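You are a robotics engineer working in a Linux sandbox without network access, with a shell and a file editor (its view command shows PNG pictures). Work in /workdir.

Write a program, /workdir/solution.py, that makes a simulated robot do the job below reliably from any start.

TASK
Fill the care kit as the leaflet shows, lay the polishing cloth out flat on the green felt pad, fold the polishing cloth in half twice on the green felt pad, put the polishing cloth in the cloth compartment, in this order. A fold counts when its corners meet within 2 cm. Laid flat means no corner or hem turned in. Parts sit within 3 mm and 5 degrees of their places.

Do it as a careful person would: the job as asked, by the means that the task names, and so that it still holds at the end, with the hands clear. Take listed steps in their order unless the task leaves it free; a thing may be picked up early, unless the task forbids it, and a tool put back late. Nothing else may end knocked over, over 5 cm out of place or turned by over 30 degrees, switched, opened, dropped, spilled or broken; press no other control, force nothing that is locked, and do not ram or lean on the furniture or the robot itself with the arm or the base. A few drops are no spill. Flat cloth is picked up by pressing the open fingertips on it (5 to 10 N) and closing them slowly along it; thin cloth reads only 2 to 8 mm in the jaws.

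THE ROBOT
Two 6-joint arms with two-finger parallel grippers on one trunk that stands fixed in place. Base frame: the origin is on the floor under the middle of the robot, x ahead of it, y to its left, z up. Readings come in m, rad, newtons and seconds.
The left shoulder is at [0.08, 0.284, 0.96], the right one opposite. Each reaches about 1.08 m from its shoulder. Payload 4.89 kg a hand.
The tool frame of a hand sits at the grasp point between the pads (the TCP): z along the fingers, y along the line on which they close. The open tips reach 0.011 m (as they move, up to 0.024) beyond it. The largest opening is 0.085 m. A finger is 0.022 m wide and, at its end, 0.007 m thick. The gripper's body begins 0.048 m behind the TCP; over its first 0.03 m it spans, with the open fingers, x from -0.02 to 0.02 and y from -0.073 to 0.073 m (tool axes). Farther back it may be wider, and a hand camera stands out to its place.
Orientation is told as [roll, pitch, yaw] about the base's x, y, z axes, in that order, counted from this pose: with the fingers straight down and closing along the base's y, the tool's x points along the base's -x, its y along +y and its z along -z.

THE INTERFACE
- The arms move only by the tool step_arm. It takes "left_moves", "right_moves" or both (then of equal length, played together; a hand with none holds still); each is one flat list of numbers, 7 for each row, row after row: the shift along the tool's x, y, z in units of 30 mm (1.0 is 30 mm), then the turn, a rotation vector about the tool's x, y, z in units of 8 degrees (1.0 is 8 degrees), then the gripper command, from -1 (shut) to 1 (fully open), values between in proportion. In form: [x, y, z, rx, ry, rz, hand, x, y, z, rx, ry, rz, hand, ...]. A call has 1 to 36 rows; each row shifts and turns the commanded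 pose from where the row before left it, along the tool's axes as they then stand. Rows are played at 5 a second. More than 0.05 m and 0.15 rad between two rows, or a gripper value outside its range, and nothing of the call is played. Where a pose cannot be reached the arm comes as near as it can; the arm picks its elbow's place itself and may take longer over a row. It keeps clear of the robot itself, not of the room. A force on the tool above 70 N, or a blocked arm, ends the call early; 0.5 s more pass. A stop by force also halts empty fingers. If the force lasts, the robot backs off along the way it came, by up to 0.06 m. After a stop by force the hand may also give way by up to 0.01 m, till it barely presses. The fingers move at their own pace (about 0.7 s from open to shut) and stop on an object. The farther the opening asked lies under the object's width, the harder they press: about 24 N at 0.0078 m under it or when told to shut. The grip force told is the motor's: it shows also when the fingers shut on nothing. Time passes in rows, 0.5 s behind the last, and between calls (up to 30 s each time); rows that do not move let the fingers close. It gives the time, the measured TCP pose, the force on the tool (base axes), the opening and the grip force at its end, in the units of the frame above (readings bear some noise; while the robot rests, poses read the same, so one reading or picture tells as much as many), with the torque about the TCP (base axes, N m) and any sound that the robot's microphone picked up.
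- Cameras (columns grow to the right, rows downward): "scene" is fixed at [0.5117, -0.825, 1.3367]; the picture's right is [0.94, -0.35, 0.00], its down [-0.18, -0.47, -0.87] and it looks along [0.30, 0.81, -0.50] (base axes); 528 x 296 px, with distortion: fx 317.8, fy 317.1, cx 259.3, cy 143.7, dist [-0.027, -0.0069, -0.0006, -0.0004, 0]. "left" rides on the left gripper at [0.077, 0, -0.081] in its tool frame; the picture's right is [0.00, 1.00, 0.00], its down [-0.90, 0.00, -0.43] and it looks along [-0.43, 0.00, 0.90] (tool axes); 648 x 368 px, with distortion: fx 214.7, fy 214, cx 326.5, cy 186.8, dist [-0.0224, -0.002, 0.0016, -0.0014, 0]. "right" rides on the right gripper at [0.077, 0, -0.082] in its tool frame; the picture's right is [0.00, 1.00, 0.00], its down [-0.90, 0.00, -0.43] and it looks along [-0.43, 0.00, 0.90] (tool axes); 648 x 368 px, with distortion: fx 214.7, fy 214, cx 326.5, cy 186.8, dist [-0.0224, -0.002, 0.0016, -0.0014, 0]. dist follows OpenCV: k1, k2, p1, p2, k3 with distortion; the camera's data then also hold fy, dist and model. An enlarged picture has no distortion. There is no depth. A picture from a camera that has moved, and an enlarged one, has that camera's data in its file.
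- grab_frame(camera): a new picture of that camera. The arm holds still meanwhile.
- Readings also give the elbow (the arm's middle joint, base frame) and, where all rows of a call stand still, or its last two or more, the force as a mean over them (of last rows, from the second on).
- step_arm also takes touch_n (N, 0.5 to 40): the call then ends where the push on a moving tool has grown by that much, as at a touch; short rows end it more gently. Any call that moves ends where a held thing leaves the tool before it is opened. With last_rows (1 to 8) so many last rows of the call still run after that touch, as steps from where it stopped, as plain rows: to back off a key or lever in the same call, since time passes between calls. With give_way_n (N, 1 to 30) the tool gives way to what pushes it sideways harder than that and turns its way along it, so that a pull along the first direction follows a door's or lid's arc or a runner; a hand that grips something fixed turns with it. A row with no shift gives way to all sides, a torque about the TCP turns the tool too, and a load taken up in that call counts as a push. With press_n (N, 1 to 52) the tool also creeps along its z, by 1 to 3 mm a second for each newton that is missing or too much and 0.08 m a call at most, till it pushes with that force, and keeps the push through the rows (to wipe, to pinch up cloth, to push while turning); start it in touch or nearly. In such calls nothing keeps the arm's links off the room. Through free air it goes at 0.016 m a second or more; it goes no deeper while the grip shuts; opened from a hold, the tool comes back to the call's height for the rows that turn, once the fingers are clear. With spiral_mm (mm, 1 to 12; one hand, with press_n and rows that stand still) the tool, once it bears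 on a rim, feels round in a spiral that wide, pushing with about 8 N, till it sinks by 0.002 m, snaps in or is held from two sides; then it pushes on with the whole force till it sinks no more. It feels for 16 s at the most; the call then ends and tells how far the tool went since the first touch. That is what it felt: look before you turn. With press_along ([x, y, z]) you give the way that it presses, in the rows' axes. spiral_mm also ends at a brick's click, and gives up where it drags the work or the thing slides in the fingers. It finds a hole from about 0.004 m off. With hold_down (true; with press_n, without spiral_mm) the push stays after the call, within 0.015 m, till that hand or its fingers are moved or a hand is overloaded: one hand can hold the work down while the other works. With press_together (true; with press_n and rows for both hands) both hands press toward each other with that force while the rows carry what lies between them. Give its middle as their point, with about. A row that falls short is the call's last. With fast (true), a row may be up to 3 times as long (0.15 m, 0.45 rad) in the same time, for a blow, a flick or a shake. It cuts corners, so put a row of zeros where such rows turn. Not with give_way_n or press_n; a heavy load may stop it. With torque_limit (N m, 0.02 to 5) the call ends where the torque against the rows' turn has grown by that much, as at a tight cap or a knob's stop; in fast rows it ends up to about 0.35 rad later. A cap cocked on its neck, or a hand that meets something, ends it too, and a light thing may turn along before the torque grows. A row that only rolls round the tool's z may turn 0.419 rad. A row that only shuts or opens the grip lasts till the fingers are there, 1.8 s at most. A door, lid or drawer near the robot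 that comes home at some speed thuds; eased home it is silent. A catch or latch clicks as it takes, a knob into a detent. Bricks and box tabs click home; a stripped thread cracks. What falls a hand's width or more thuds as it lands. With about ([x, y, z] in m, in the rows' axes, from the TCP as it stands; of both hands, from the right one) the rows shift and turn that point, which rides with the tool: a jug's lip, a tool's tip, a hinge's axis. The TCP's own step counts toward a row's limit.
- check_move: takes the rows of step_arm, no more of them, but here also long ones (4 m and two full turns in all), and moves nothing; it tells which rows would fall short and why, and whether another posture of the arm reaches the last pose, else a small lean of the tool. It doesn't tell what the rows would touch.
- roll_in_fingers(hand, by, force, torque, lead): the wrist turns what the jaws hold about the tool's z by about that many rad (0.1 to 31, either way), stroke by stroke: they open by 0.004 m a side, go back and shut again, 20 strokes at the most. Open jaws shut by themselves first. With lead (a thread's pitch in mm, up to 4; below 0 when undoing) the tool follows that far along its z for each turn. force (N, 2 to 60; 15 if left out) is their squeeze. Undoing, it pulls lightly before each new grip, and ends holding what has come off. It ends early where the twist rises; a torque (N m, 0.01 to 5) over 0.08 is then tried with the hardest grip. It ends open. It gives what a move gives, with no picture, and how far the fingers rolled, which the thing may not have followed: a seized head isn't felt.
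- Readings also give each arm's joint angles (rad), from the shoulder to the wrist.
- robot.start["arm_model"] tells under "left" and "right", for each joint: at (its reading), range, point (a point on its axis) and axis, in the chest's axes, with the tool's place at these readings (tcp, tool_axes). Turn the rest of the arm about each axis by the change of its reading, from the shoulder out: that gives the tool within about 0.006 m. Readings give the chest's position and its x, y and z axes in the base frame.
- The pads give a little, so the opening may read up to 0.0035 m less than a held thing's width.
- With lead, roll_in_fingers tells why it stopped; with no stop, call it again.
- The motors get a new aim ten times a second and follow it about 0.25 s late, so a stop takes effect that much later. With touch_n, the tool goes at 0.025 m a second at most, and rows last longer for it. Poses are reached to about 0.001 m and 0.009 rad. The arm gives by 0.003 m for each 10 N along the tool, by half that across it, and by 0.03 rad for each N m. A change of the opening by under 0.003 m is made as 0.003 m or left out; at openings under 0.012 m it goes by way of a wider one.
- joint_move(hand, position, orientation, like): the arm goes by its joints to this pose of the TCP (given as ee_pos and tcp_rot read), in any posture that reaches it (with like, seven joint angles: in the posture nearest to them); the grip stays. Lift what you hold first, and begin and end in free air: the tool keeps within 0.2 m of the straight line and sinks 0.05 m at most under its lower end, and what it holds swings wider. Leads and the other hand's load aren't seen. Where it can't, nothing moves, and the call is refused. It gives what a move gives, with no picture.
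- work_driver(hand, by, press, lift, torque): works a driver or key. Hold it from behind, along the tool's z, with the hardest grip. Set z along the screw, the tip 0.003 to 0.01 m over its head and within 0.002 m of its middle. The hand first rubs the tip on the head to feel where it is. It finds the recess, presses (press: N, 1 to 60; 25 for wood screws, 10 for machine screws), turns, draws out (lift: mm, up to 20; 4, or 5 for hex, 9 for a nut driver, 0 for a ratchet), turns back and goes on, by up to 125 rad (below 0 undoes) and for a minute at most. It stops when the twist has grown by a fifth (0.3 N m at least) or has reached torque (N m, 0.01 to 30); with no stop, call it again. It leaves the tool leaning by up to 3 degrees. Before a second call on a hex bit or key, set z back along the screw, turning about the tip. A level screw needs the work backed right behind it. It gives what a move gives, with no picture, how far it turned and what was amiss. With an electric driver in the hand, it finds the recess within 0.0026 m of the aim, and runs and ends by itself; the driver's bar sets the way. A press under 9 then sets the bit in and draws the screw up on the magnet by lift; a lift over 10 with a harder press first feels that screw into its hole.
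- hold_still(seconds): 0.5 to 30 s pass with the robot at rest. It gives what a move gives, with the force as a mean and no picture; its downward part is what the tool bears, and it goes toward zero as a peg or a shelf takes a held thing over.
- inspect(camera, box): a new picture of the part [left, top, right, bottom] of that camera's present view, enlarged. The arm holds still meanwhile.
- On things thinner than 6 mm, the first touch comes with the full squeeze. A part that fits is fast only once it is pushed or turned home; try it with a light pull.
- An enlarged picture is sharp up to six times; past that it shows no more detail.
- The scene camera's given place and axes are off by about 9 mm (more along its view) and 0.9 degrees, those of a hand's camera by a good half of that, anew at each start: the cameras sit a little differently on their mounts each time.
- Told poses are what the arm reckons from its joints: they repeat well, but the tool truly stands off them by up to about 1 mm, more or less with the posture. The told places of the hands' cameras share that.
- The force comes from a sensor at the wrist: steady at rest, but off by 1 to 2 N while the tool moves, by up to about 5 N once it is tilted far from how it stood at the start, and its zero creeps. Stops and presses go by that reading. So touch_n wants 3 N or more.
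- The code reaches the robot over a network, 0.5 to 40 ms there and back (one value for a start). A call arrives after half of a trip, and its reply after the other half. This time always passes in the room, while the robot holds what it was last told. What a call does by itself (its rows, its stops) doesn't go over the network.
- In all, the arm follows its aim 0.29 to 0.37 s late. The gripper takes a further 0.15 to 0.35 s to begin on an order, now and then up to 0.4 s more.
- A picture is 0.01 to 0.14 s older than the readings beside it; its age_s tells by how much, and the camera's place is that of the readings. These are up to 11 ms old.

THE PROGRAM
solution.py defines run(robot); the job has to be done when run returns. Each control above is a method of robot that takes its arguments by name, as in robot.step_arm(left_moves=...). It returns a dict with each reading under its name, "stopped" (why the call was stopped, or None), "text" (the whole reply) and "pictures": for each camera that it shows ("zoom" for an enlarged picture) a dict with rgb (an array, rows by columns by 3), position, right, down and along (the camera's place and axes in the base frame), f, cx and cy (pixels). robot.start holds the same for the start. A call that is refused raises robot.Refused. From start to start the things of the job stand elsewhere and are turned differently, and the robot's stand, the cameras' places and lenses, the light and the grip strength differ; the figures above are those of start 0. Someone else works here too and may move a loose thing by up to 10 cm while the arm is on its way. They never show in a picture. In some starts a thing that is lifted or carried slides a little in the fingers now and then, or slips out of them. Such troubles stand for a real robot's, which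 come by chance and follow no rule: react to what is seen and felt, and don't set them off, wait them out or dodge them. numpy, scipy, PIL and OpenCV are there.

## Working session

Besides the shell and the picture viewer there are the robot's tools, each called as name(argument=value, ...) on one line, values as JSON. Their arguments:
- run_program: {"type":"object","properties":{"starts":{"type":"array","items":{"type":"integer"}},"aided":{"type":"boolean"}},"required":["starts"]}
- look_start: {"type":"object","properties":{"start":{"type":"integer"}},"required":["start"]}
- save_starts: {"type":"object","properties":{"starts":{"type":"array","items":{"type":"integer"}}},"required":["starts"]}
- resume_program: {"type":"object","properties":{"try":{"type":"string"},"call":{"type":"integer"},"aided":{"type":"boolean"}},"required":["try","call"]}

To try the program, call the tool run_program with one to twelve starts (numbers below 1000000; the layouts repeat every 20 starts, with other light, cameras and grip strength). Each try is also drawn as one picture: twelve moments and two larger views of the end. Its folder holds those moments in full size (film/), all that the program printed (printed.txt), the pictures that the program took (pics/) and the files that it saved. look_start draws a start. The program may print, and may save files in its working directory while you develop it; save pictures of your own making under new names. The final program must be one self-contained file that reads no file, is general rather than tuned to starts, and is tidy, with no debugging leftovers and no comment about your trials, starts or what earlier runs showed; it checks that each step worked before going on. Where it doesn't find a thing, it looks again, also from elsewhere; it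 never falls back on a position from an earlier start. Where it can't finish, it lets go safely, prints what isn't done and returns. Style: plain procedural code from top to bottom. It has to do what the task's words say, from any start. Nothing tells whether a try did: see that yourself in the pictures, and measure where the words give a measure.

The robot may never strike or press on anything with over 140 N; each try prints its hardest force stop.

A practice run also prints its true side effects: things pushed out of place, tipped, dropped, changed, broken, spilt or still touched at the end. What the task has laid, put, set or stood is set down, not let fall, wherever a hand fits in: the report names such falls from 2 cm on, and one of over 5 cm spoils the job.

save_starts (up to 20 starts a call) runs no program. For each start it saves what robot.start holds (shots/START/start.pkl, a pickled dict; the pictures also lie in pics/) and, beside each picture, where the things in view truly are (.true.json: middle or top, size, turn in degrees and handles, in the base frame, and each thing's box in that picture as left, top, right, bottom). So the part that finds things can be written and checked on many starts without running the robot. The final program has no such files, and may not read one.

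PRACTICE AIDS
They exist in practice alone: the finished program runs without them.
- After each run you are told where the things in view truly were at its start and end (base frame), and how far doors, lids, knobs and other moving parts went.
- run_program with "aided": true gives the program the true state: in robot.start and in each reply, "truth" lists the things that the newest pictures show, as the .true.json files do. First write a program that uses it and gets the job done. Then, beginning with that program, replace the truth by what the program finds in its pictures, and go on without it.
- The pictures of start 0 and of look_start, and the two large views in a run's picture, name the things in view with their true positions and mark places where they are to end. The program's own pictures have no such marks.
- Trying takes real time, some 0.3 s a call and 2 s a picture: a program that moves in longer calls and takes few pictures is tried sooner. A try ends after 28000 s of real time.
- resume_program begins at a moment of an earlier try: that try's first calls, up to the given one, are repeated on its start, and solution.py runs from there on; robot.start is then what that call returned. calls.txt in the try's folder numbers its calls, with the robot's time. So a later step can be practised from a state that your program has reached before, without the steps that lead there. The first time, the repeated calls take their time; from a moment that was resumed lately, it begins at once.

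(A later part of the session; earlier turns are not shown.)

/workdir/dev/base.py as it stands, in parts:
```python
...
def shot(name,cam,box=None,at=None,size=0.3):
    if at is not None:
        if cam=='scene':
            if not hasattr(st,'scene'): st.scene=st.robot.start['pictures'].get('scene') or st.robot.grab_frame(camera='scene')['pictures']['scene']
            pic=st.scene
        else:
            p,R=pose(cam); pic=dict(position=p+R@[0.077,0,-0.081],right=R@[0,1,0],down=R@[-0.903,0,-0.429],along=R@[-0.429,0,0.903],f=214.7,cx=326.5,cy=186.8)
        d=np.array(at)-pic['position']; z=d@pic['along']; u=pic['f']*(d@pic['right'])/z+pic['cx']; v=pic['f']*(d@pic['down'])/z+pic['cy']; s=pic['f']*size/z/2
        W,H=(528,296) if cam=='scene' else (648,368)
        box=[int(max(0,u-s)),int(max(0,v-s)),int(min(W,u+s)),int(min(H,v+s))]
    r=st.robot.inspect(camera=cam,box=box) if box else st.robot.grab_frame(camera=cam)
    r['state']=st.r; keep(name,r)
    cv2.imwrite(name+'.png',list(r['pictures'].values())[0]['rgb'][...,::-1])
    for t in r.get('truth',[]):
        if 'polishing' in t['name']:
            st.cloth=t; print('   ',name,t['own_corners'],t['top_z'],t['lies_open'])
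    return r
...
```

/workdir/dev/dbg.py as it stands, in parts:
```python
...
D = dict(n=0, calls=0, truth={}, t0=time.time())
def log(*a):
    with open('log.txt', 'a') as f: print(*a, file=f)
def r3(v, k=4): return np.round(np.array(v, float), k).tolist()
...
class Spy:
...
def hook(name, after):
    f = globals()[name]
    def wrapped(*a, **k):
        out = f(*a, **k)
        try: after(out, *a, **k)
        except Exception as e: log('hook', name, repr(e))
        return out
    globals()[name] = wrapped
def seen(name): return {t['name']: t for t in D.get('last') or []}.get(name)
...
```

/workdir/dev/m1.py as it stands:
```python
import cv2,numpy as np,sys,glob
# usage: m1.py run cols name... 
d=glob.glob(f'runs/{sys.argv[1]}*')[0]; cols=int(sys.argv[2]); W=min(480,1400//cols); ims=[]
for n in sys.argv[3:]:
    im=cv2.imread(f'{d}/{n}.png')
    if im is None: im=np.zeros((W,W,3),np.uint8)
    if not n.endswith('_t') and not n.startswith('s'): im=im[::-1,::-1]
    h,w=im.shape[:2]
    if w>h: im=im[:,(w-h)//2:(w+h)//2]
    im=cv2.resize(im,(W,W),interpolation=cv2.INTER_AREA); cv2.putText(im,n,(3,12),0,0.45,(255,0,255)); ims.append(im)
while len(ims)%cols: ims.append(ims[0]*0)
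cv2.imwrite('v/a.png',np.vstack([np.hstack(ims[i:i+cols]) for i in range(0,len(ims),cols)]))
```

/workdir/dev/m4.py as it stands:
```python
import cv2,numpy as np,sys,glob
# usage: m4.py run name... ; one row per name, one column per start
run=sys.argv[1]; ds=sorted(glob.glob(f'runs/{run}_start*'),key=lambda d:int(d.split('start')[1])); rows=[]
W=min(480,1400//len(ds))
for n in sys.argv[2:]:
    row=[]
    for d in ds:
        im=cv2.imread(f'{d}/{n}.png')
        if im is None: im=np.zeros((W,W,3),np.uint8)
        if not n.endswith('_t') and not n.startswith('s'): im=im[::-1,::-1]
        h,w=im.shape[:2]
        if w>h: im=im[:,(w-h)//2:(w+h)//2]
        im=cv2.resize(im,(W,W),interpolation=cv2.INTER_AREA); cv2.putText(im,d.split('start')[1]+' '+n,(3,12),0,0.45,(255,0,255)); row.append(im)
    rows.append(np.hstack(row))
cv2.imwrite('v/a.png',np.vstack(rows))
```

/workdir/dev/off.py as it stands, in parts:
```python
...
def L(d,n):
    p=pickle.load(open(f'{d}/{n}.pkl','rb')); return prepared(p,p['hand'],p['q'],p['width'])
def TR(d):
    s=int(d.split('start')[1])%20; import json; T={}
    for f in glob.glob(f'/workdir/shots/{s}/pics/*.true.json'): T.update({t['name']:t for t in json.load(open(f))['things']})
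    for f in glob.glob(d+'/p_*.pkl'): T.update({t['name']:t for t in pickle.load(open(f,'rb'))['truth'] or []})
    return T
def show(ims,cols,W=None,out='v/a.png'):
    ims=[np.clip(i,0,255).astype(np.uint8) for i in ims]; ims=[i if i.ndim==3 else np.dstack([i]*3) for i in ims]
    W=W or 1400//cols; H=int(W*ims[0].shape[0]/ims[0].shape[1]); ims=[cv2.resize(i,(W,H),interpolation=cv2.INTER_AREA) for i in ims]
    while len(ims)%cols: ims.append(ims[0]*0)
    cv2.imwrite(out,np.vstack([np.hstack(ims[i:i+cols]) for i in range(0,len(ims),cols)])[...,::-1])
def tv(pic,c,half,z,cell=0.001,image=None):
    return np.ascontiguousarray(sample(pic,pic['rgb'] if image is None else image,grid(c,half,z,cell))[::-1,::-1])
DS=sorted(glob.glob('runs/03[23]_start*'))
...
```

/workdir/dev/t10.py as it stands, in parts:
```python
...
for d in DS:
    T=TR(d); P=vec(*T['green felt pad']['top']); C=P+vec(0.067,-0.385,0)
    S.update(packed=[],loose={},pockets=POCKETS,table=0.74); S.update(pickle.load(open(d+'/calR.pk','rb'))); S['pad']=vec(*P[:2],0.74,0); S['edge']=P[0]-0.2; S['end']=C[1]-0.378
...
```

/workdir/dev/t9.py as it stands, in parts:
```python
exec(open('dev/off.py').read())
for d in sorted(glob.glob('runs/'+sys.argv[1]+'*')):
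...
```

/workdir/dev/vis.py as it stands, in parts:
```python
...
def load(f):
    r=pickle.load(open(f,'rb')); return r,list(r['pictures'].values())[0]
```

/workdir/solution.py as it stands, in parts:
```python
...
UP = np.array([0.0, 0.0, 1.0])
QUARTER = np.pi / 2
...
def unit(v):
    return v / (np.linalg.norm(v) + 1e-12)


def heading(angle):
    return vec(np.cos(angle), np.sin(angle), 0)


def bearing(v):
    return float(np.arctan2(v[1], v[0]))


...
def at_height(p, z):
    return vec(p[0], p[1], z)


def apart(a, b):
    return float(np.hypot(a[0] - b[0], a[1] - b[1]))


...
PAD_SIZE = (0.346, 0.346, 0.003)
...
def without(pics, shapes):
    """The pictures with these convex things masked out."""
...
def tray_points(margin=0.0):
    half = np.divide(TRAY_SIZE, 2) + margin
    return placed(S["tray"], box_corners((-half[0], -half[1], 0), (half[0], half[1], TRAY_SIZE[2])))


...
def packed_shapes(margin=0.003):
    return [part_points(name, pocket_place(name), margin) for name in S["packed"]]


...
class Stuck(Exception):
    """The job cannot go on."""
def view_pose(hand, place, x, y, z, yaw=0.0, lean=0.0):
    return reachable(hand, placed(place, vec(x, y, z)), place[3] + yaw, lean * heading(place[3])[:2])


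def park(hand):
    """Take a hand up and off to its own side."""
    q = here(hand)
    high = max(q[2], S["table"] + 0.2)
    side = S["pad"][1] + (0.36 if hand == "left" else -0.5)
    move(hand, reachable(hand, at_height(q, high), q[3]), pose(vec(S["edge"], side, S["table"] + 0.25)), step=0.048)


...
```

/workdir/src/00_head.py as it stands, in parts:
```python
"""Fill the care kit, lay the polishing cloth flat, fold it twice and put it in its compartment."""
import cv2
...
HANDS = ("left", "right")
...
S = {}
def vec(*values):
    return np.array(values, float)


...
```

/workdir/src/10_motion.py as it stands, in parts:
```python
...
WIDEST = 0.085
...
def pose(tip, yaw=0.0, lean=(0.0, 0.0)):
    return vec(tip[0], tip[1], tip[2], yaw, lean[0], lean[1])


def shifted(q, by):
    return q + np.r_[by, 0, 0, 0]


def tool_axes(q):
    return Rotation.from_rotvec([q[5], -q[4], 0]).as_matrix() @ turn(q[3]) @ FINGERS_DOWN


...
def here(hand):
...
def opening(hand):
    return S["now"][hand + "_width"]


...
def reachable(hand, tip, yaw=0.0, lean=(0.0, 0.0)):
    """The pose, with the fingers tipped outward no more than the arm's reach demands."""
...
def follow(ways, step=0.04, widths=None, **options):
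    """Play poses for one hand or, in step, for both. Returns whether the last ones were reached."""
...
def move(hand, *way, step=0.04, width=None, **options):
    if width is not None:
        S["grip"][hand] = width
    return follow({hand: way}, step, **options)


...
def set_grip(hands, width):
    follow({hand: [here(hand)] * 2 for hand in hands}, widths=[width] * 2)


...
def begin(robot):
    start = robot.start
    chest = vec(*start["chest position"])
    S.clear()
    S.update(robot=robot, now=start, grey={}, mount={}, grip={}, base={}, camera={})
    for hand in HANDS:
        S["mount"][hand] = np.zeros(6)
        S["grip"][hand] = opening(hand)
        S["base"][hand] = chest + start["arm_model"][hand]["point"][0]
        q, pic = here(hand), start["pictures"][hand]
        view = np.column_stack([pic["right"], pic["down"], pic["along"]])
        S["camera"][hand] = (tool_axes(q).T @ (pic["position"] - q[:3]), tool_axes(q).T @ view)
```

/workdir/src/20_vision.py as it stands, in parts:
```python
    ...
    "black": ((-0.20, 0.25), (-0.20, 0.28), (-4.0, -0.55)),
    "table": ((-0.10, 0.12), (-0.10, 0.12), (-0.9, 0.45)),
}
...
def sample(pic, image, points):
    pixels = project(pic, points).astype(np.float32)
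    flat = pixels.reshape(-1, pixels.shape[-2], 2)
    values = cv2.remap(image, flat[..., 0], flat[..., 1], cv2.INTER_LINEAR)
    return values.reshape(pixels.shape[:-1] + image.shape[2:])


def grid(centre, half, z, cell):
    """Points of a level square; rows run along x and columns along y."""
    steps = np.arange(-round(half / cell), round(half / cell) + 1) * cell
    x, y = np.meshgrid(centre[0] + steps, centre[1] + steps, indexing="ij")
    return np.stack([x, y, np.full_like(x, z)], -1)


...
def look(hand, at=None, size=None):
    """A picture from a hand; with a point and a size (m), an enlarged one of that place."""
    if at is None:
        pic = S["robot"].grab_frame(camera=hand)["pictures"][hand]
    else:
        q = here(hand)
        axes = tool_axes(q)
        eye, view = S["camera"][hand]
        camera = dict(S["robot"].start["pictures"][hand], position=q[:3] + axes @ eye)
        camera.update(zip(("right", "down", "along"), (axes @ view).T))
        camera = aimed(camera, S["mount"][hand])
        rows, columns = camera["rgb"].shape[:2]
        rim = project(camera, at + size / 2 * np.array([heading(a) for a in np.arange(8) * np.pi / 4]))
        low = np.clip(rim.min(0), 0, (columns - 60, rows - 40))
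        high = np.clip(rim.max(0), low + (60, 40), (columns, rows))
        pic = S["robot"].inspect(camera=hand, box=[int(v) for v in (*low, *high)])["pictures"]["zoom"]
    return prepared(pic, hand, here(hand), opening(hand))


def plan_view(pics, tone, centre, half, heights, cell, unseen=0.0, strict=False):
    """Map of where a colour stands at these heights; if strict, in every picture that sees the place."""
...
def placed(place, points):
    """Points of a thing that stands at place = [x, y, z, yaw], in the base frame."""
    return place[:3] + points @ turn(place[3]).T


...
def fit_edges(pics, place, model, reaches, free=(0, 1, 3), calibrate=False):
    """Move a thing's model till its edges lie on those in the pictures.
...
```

View /workdir/v/a.png

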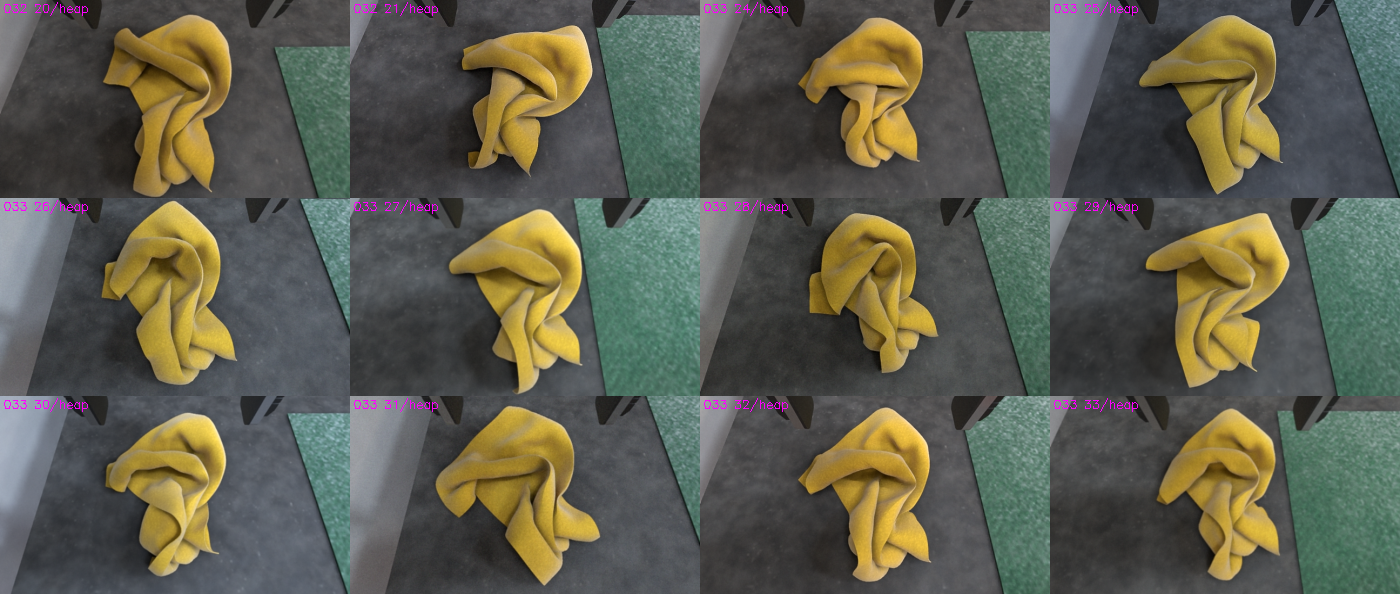

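```bash
cd /workdir && python3 dev/m4.py 018 p1 h0 h1 t0_t
```

```text
(no output)
```

View /workdir/v/a.png

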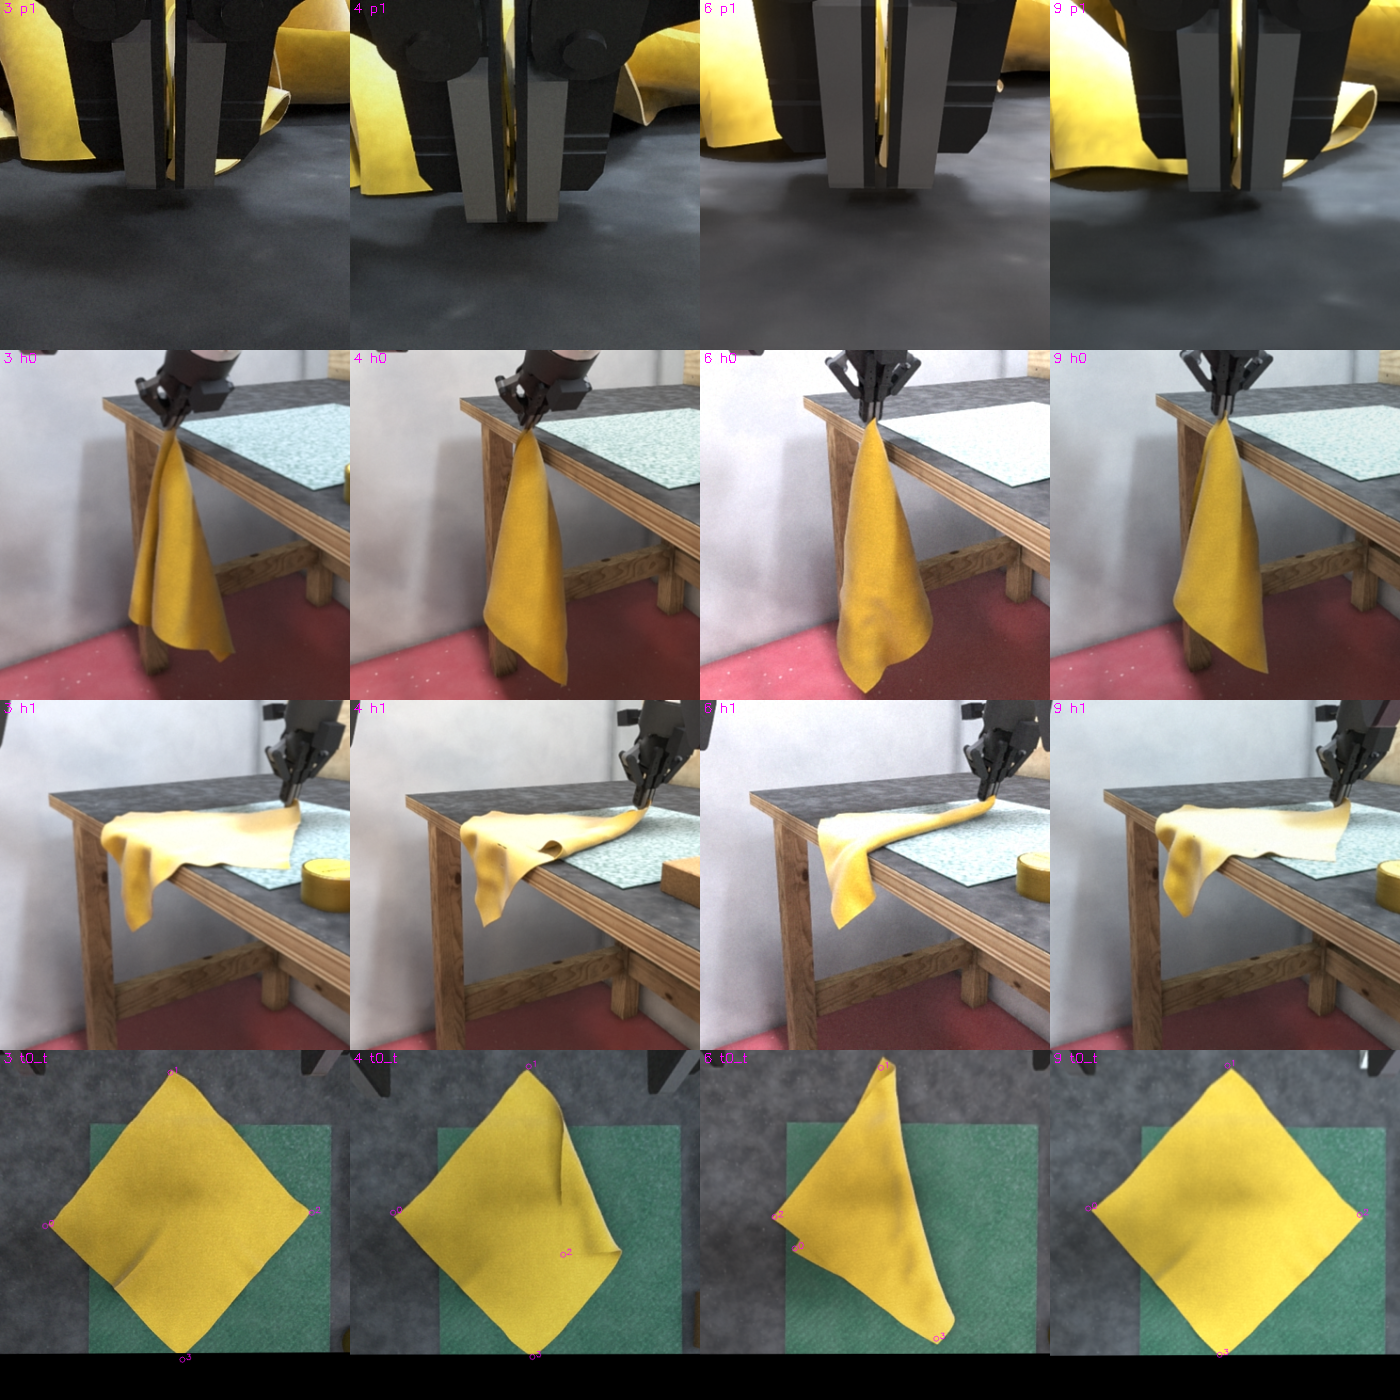

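```bash
cd /workdir && cat > dev/t11.py <<'EOF'
exec(open('dev/off.py').read())
ims=[]
for d in DS:
    P=vec(*TR(d)['green felt pad']['top']); S.update(grey={},mount={h:np.zeros(6) for h in HANDS})
    pics=[L(d,f'L{k}') for k in range(4)]; fit_edges(pics,[*P[:2],0.74,0],pad_model,[0.02,0.008,0.004],(0,1,3),True)
    pickle.dump({k:S[k] for k in ('grey','mount')},open(d+'/calL.pk','wb'))
    p=L(d,'heap'); t={t['name']:t for t in p['truth']}['polishing cloth']; c=np.array(t['own_corners'])
    im=tv(p,c[1],0.04,c[1][2],0.00025); cv2.circle(im,(160,160),4,(255,0,255),1); cv2.putText(im,f"{d[-2:]} z{c[1][2]}",(3,14),0,0.5,(255,0,255)); ims.append(im)
    v=sample(p,p['tones'],grid(t['centre'],0.02,0.76,0.002)).reshape(-1,3); print(d[-2:],np.percentile(v,[2,50,98],axis=0).T.round(2).tolist(),(c-t['centre'])[:,:2].round(3).tolist(),c[:,2])
show(ims,6)
EOF
python3 dev/t11.py
```

```text
20 [[0.15, 0.2, 0.32], [0.43, 1.01, 1.57], [-0.24, 0.64, 0.93]] [[-0.102, 0.042], [-0.103, -0.035], [0.086, -0.004], [0.02, 0.095]] [0.741 0.75  0.741 0.742]
21 [[0.14, 0.19, 0.42], [0.36, 0.72, 1.54], [-0.82, 0.83, 1.06]] [[-0.076, 0.06], [-0.1, -0.008], [0.094, -0.045], [0.065, 0.089]] [0.756 0.749 0.741 0.741]
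24 [[0.14, 0.19, 0.3], [0.32, 0.68, 1.12], [-0.02, 0.93, 1.07]] [[-0.07, 0.012], [-0.086, -0.055], [0.083, 0.019], [0.01, 0.101]] [0.741 0.749 0.741 0.741]
25 [[0.14, 0.2, 0.34], [0.44, 1.0, 1.53], [-0.44, 0.6, 1.01]] [[-0.109, 0.009], [-0.086, -0.064], [0.076, 0.02], [0.046, 0.105]] [0.741 0.75  0.741 0.741]
26 [[0.15, 0.21, 0.3], [0.43, 0.94, 1.37], [-0.18, 0.5, 0.84]] [[-0.083, 0.001], [-0.084, -0.068], [0.106, 0.026], [-0.012, 0.091]] [0.741 0.75  0.741 0.741]
27 [[0.14, 0.21, 0.31], [0.37, 0.97, 1.43], [-0.07, 0.76, 1.19]] [[-0.108, 0.017], [-0.085, -0.057], [0.096, 0.01], [0.064, 0.09]] [0.747 0.749 0.741 0.741]
28 [[0.15, 0.2, 0.32], [0.41, 0.74, 1.27], [-0.14, 0.61, 0.94]] [[-0.101, -0.004], [-0.065, -0.074], [0.081, 0.042], [-0.034, 0.086]] [0.741 0.749 0.741 0.741]
29 [[0.15, 0.21, 0.32], [0.4, 0.87, 1.52], [-0.12, 0.61, 1.04]] [[-0.104, 0.036], [-0.094, -0.036], [0.096, -0.023], [0.044, 0.105]] [0.743 0.751 0.741 0.741]
30 [[0.15, 0.19, 0.36], [0.37, 0.71, 1.64], [-0.3, 0.65, 0.92]] [[-0.083, 0.026], [-0.079, -0.048], [0.106, 0.004], [0.004, 0.093]] [0.742 0.755 0.741 0.741]
31 [[0.17, 0.22, 0.29], [0.47, 1.01, 1.33], [-0.29, 0.43, 0.68]] [[-0.111, -0.017], [-0.065, -0.085], [0.081, 0.037], [-0.041, 0.084]] [0.741 0.748 0.741 0.741]
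32 [[0.16, 0.2, 0.37], [0.39, 0.86, 1.68], [-0.36, 0.64, 1.02]] [[-0.088, 0.022], [-0.085, -0.058], [0.094, 0.018], [0.014, 0.107]] [0.741 0.75  0.741 0.741]
33 [[0.14, 0.19, 0.36], [0.39, 0.79, 1.74], [-0.1, 0.69, 1.07]] [[-0.099, 0.022], [-0.085, -0.06], [0.092, 0.021], [-0.018, 0.096]] [0.741 0.749 0.743 0.741]
```

View /workdir/v/a.png

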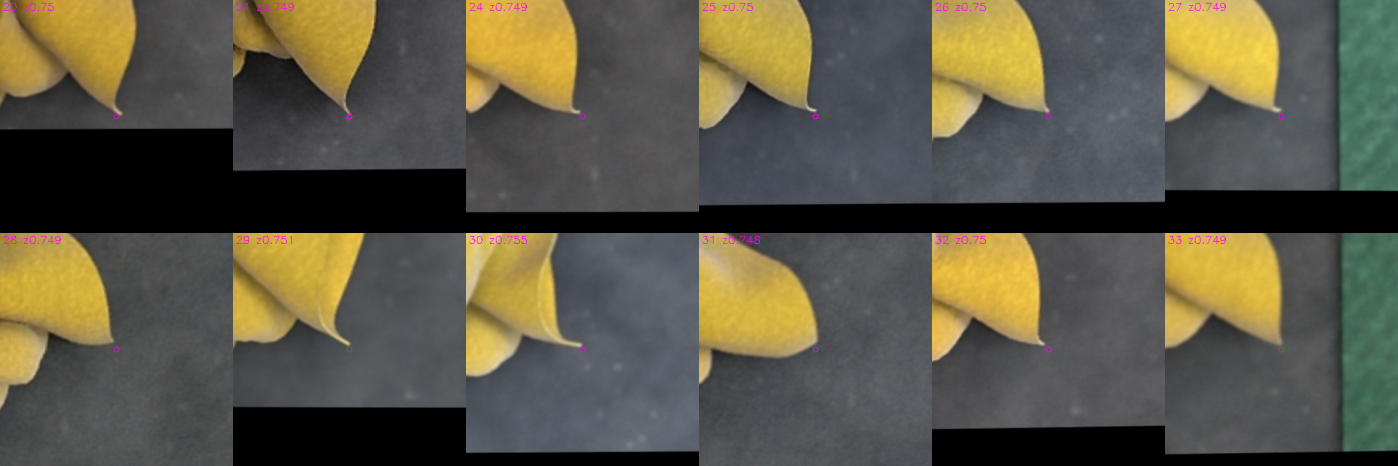

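```bash
cd /workdir && ls runs/023_start9 runs/022_start9; grep -h "MODE *=" runs/02[23]*/*.py; cat runs/023_start9/printed.txt | cut -c1-250; python3 dev/m1.py 023 2 p0 t0_t; cp v/a.png v/b.png; python3 dev/m1.py 029 3 s0 s1 t0_t; cp v/a.png v/c.png; python3 dev/m1.py 030 4 c0 c1 c2 c3 c4 c5 t0_t; python3 -c "
import cv2,numpy as np
ims=[cv2.imread('v/'+n+'.png') for n in 'bca']; ims=[cv2.resize(i,(w,int(i.shape[0]*w/i.shape[1]))) for i,w in zip(ims,(560,840,1400))]
cv2.imwrite('v/a.png',np.vstack([np.hstack([ims[0][:279],ims[1][:279]]),ims[2]]))"
```

```text
runs/022_start9:
calls.txt
film
film.png
p0.pkl
p0.png
pics
printed.txt
solution.py
t0.pkl
t0.png
t0_t.png
x.pkl
x.png

runs/023_start9:
calls.txt
film
film.png
p0.pkl
p0.png
pics
printed.txt
solution.py
t0.pkl
t0.png
t0_t.png
x.pkl
x.png
MODE=('par','drag')
MODE=('perp','drag')
    x [[0.665, 0.309, 0.744], [0.855, 0.131, 0.775], [0.673, -0.078, 0.744], [0.581, 0.116, 0.62]] 0.776 0.79
touch      t=29.2 p=[0.6837, -0.0459, 0.7675] rot=[0.004, -0.002, -0.715] F=[-0.7, -0.6, 1.7] w=0.0424 ff=0.5 stopped in row 1 (right hand): the force on the tool changed by as muc []
pinch      t=33.1 p=[0.6849, -0.0448, 0.7691] rot=[0.011, -0.002, -0.717] F=[2.6, 2.1, 9.4] w=0.002 ff=22.5  []
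    p0 [[0.667, 0.309, 0.744], [0.854, 0.13, 0.775], [0.687, -0.062, 0.743], [0.584, 0.116, 0.62]] 0.776 0.77
d 0.23507695920128335
L          t=37.0 p=[0.9297, 0.2003, 0.7777] rot=[0.019, -0.002, -1.571] F=[-1.9, 0.1, 2.7] w=0.0016 ff=33.6  []
R          t=37.0 p=[0.9241, -0.0386, 0.7712] rot=[0.088, -0.197, -0.012] F=[-1.6, -0.6, 4.1] w=0.002 ff=23.0  []
    t0 [[0.662, 0.221, 0.747], [0.95, 0.21, 0.745], [0.942, -0.064, 0.744], [0.648, -0.07, 0.744]] 0.759 0.97
68.94333839416504
```

View /workdir/v/a.png

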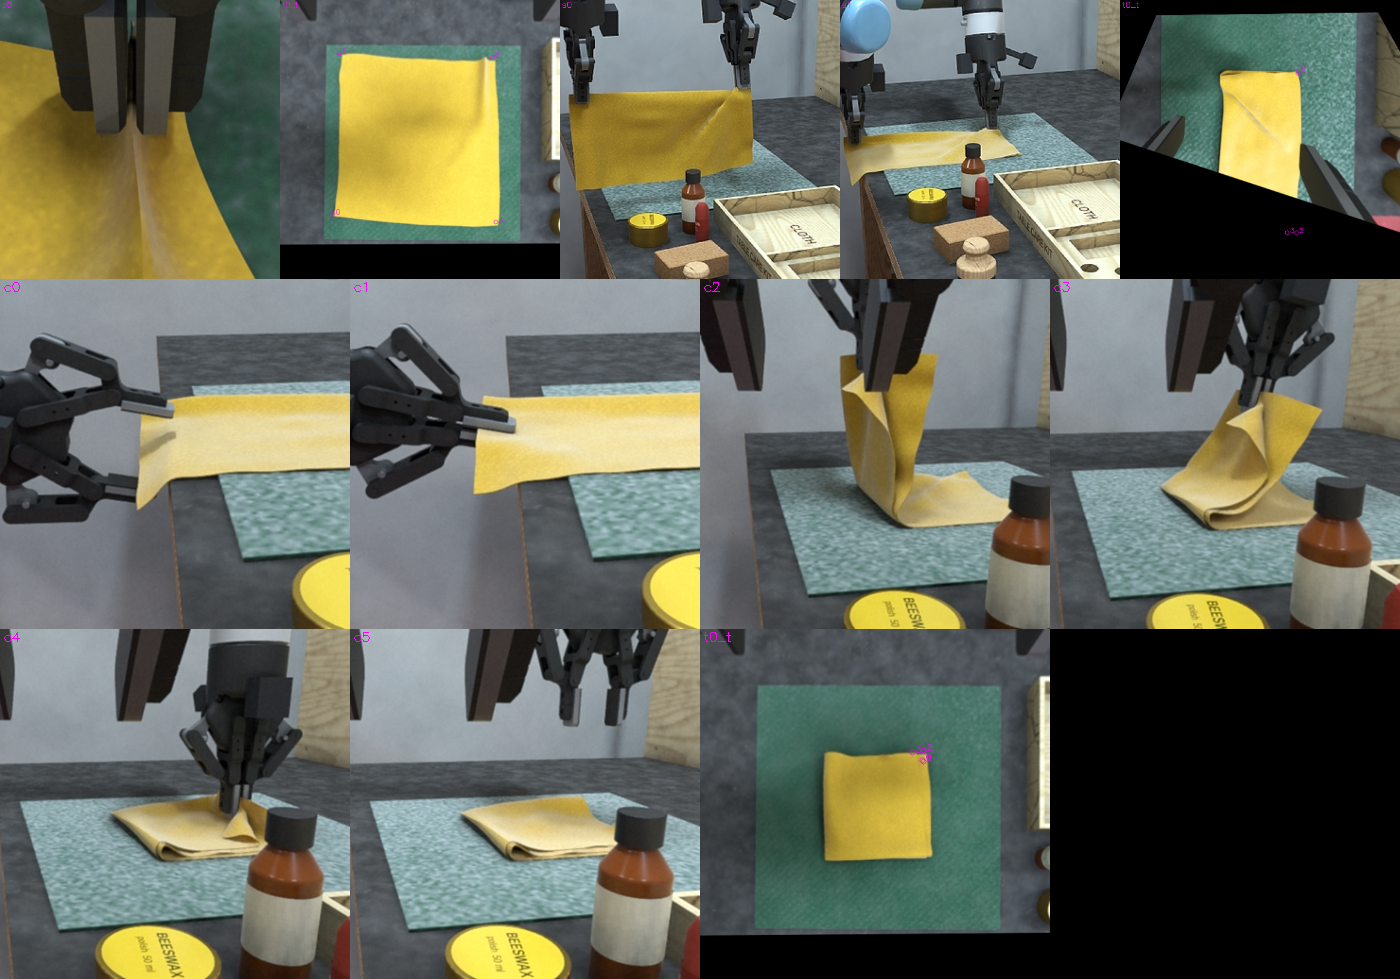

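```bash
cd /workdir && python3 - <<'EOF'
s=open('src/10_motion.py').read()
s=s.replace('''        S["camera"][hand] = (tool_axes(q).T @ (pic["position"] - q[:3]), tool_axes(q).T @ view)''','''        lens = {key: pic[key] for key in ("f", "fy", "cx", "cy", "dist") if key in pic}
        S["camera"][hand] = (tool_axes(q).T @ (pic["position"] - q[:3]), tool_axes(q).T @ view, lens, pic["rgb"].shape)''')
open('src/10_motion.py','w').write(s)
s=open('src/20_vision.py').read()
s=s.replace('''        eye, view = S["camera"][hand]
        camera = dict(S["robot"].start["pictures"][hand], position=q[:3] + axes @ eye)
''','''        eye, view, lens, (rows, columns, _) = S["camera"][hand]
        camera = dict(lens, position=q[:3] + axes @ eye)
''').replace('''        rows, columns = camera["rgb"].shape[:2]
''','')
s=s.replace('''    "table": (''','''    "cloth": ((0.02, 0.45), (0.28, 3.0), (-0.9, 3.0)),
    "table": (''')
open('src/20_vision.py','w').write(s)
EOF
cat > src/50_spread.py <<'EOF'
# ---------------------------------------------------------------- laying the cloth out

SIDE = 0.29
DIAGONAL = SIDE * np.sqrt(2)
CELL = 0.001


def pad_top():
    return S["table"] + PAD_SIZE[2]


def cloth_outline(pic, centre, half, z):
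    """The cloth's outline on the bench, as points a millimetre apart at the height z, or None."""
    plan = plan_view(without([pic], [tray_points(0.004)] + packed_shapes()), "cloth", centre, half, [z], CELL)
    cells = grid(centre, half, z, CELL)
    mask = ((plan > 0.5) & (cells[..., 0] > S["edge"] + 0.002)).astype(np.uint8)
    mask = cv2.morphologyEx(mask, cv2.MORPH_CLOSE, np.ones((3, 3), np.uint8))
    contours = cv2.findContours(mask, cv2.RETR_EXTERNAL, cv2.CHAIN_APPROX_NONE)[0]
    contour = max(contours, key=cv2.contourArea, default=None)
    if contour is None or cv2.contourArea(contour) * CELL ** 2 < 0.006:
        return None
    return cells[contour[:, 0, 1], contour[:, 0, 0]]


def area_and_middle(points):
    moments = cv2.moments(points[:, :2].astype(np.float32) * 1000)
    return moments["m00"] / 1e6, vec(moments["m10"], moments["m01"], 0) / moments["m00"] / 1000 + points[0, 2] * UP


def farthest(points, way):
    return points[(points @ way).argmax()]


def look_down(hand, spot, height, size):
    """An enlarged picture of a place from straight above it, with the fingers shut."""
    move(hand, reachable(hand, vec(spot[0] + 0.03, spot[1], S["table"] + height)), step=0.048, width=0)
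    return look(hand, spot, size)


def sight_cloth():
    """The outline of the cloth, wherever it lies on the bench."""
    for x, y in ((-0.05, 0.28), (-0.05, 0.0), (0.0, 0.5)):
        move("left", view_pose("left", S["pad"], x, y, 0.27), step=0.048, width=0)
        outline = cloth_outline(look("left"), here("left")[:3], 0.5, S["table"] + 0.01)
        if outline is not None:
            return outline
    raise Stuck("the cloth was not found")


def holds_cloth(hand):
    return 0.0007 < opening(hand) < 0.009


def grasp_tip(outline):
    """Take the raised corner of the heap by its faces, with the left hand."""
    outward, pitch = heading(np.radians(-139)), np.radians(38)
    near = farthest(outline, outward) - 0.04 * outward
    close = cloth_outline(look_down("left", near, 0.14, 0.2), near, 0.12, S["table"] + 0.009)
    if close is None:
        return False
    tip = farthest(close, outward)
    yaw = bearing(area_and_middle(outline)[1] - tip) + 0.1
    spot = at_height(tip, S["table"] + 0.011 * np.sin(pitch) + 0.002) + 0.011 * heading(yaw)
    q = pose(spot, yaw, pitch * heading(yaw)[:2])
    back = shifted(q, -0.04 * heading(yaw) + 0.005 * UP)
    move("left", shifted(back, 0.06 * UP), back, width=0.028)
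    move("left", q, step=0.01)
    set_grip(["left"], 0)
    return holds_cloth("left")


def held_corner_pose(spot, yaw, slant):
    return reachable("left", spot, yaw, -slant * heading(yaw)[:2])


def draw_over_edge(twist):
    """Hang the held cloth before the table and draw it over the edge, which opens it, onto the pad."""
    low, yaw = S["table"] + 0.025, twist - QUARTER
    end = placed(S["pad"], vec(SIDE / 2 - 0.024, SIDE / 2 - 0.008, 0.015))
    arc = [at_height(end, low)]
    for bend in np.linspace(np.pi / 4, 0, 8, endpoint=False):
        arc.insert(0, arc[0] - 0.042 * heading(bend - np.pi / 64 + 0.68))
    x, y, high = S["edge"], arc[0][1], S["table"] + 0.38
    start = here("left")
    move("left", reachable("left", at_height(start, S["table"] + 0.13) * 0.9 + 0.1 * vec(x, y, high), start[3], start[4:] / 2),
         pose(vec(x + 0.1, (start[1] + y) / 2, high), (start[3] + yaw) / 2),
         held_corner_pose(vec(x - 0.12, y, high), yaw, 0.5),
         held_corner_pose(vec(x - 0.12, y, low + 0.085), yaw, 0.5),
         held_corner_pose(vec(x - 0.03, y, low + 0.005), yaw, 0.5), step=0.03)
    spy("hang")
    way = [held_corner_pose(vec(x + 0.12, y, low), yaw, 0.5)]
    for k, spot in enumerate(arc):
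        way.append(held_corner_pose(spot, (1 - k / 8) * twist / 2 - QUARTER + k * np.pi / 32, 0.4 - 0.04 * k))
    move("left", *way[:2], step=0.02)
    spy("half")
    move("left", *way[2:], step=0.02)


def wings(outline, corner):
    """How far the cloth reaches from the held corner along its diagonal, to the left and to the right."""
    tail = outline[np.linalg.norm(outline - corner, axis=1).argmax()]
    along = unit((corner - tail) * (1, 1, 0))
    aside = (outline - corner) @ np.cross(UP, along)
    return apart(tail, corner), aside.max(), -aside.min(), bearing(along)


def let_go(hands, width=0.03):
    set_grip(hands, width)
    follow({hand: [shifted(here(hand), 0.08 * UP - 0.015 * tool_axes(here(hand))[:, 2])] for hand in hands}, 0.03)


def spread_cloth():
    park("right")
    if not grasp_tip(sight_cloth()):
        raise Stuck("no corner")
    twist = 0.5
    for _ in range(3):
        draw_over_edge(twist)
        move("right", view_pose("right", S["pad"], -0.05, -0.1, 0.24), step=0.048, width=0)
        outline = cloth_outline(look("right"), S["pad"][:3], 0.35, pad_top())
        length, left, right, _ = wings(outline, here("left")[:3])
        park("right")
        if min(left, right) > 0.18 and length > 0.36:
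            break
        twist += np.pi if max(left, right) < 0.18 else np.sign(left - right) * np.interp(min(left, right), (0.05, 0.18), (1.4, 0.5))
    move("left", pose(at_height(here("left"), pad_top() + 0.01), here("left")[3], here("left")[4:]), step=0.01)
    let_go(["left"])
    look_down("left", S["pad"][:3] - (0.06, 0, 0), 0.24, 0.5)


EOF
cat >> dev/dbg.py <<'EOF'
def spy(tag, at=None, size=0.5):
    pic = D.get('scene')
    if pic is None: pic = D['scene'] = dict(position=vec(0.5117,-0.825,1.3367), right=vec(.94,-.35,0), down=vec(-.18,-.47,-.87), along=vec(.3,.81,-.5))
    at = vec(S['pad'][0]-0.12, S['pad'][1]-0.03, 0.76) if at is None else at
    d = at - pic['position']; z = d @ pic['along']; u = 318*(d@pic['right'])/z+259; v = 317*(d@pic['down'])/z+144; s = 318*size/z/2
    r = S['robot'].r.inspect(camera='scene', box=[int(max(0,u-s*1.4)), int(max(0,v-s*0.8)), int(min(528,u+s*1.4)), int(min(296,v+s*0.8))]); D['calls'] += 1; D['n'] += 1
    pickle.dump(dict(rgb=r['pictures']['zoom']['rgb'][::-1,::-1]), open(f"{D['n']:03d}_spy_{tag}.pkl", 'wb'))
    t = {t['name']: t for t in r.get('truth') or []}.get('polishing cloth'); log(f"#{D['calls']} SPY", tag, t and (t['own_corners'], t['top_z'], t['lies_open']))
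def cl():
    t = seen('polishing cloth'); return t and (t['own_corners'], t['top_z'], t['lies_open'])
hook('look', lambda o, *a: cl() and S.get('packed') and len(S['packed']) == 7 and log('   cloth', cl()))
hook('wings', lambda o, *a: log('   wings', r3(o, 3)))
def resume(robot, state):
    import base64
    S.clear(); S.update(pickle.loads(base64.b64decode(state))); S['robot'] = Spy(robot)
    S['now'] = robot.start if 'left_ee_pos' in robot.start else S['robot'].r.step_arm(left_moves=[0]*6+[2*S['grip']['left']/WIDEST-1])
    for h in HANDS: S['grip'][h] = 0 if opening(h) < 0.01 else opening(h)
EOF
cat > dev/st.py <<'EOF'
# usage: st.py picture-or-state glob -> prints STATE literal
import sys,glob,pickle,base64
f=sorted(glob.glob('runs/'+sys.argv[1]))[-1]; s=pickle.load(open(f,'rb')); s=s.get('S',s)
for h in s['camera']:
    if len(s['camera'][h])==2:
        import json; p=[q for q in (pickle.load(open(g,'rb')) for g in sorted(glob.glob(f.rsplit('/',1)[0]+'/00*.pkl'))) if q['hand']==h][0]
        s['camera'][h]=(*s['camera'][h],{k:p[k] for k in ('f','fy','cx','cy','dist')},p['rgb'].shape); 
        if h=='left': s['table']-=0.0016; s['pad'][2]=s['tray'][2]=s['table']
if len(s['packed'])==6: s['packed'].append('black wax stick')
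print('STATE=',base64.b64encode(pickle.dumps(s)))
EOF
cat > mk.sh <<'EOF'
#!/bin/bash
cd /workdir; cat src/*.py dev/dbg.py > solution.py; [ -n "$2" ] && python3 dev/st.py "$2" >> solution.py; cat dev/$1.py >> solution.py; python3 -m py_compile solution.py
EOF
cat > dev/r_spread.py <<'EOF'
def run(robot):
    resume(robot, STATE); spread_cloth()
    print(S['now']['t'], round(time.time()-D['t0']))
EOF
./mk.sh r_spread '034_start40/*pack_part.pkl'; tail -2 runs/034_start40/calls.txt | cut -c1-200
```

```text
131 177.0 s step_arm
132 178.0 s step_arm
```

resume_program(try="034_start40", call=132, aided=true)

```text
start 40: the program ran to its end; ended at 274 s after 40 calls; force stops 1, the hardest at 80 N; side effects: none; picture: runs/035_start40/film.png
truly, at the start (base frame, m): cork block middle [0.742, -0.123, 0.755], turned 178.0 degrees; wax tin middle [0.687, -0.008, 0.756], turned -85.0 degrees; wax brush middle [0.757, -0.22, 0.77], turned -63.0 degrees; oil bottle middle [0.757, -0.307, 0.786], turned -105.0 degrees; yellow wax stick middle [0.7, -0.277, 0.771], turned -88.0 degrees; red wax stick middle [0.686, -0.15, 0.771], turned 168.0 degrees; black wax stick middle [0.776, -0.425, 0.771], turned 149.0 degrees; polishing cloth middle [0.948, 0.533, 0.757], its own corners [[0.846, 0.575, 0.741], [0.845, 0.498, 0.75], [1.034, 0.529, 0.741], [0.968, 0.628, 0.742]], 30% lying open; green felt pad top [0.845, 0.215, 0.743], turned -90.0 degrees; cloth compartment top [0.912, -0.1, 0.746], turned -90.0 degrees; care kit tray middle [0.912, -0.17, 0.757], turned -90.0 degrees
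truly, at the end (base frame, m): cork block middle [0.881, -0.238, 0.761], turned -91.0 degrees; wax tin middle [0.97, -0.24, 0.762], turned -85.0 degrees; wax brush middle [0.971, -0.305, 0.776], turned -62.0 degrees; oil bottle middle [0.914, -0.305, 0.792], turned -105.0 degrees; yellow wax stick middle [0.834, -0.282, 0.777], turned -89.0 degrees; red wax stick middle [0.835, -0.32, 0.777], turned 167.0 degrees; black wax stick middle [0.869, -0.302, 0.777], turned 148.0 degrees; polishing cloth middle [0.845, 0.245, 0.744], its own corners [[0.953, 0.088, 0.744], [1.006, 0.366, 0.761], [0.733, 0.402, 0.744], [0.675, 0.126, 0.746]], 91% lying open; green felt pad top [0.845, 0.215, 0.743], turned -90.0 degrees; cloth compartment top [0.912, -0.1, 0.746], turned -90.0 degrees; care kit tray middle [0.912, -0.17, 0.757], turned -90.0 degrees
274.4 700
```

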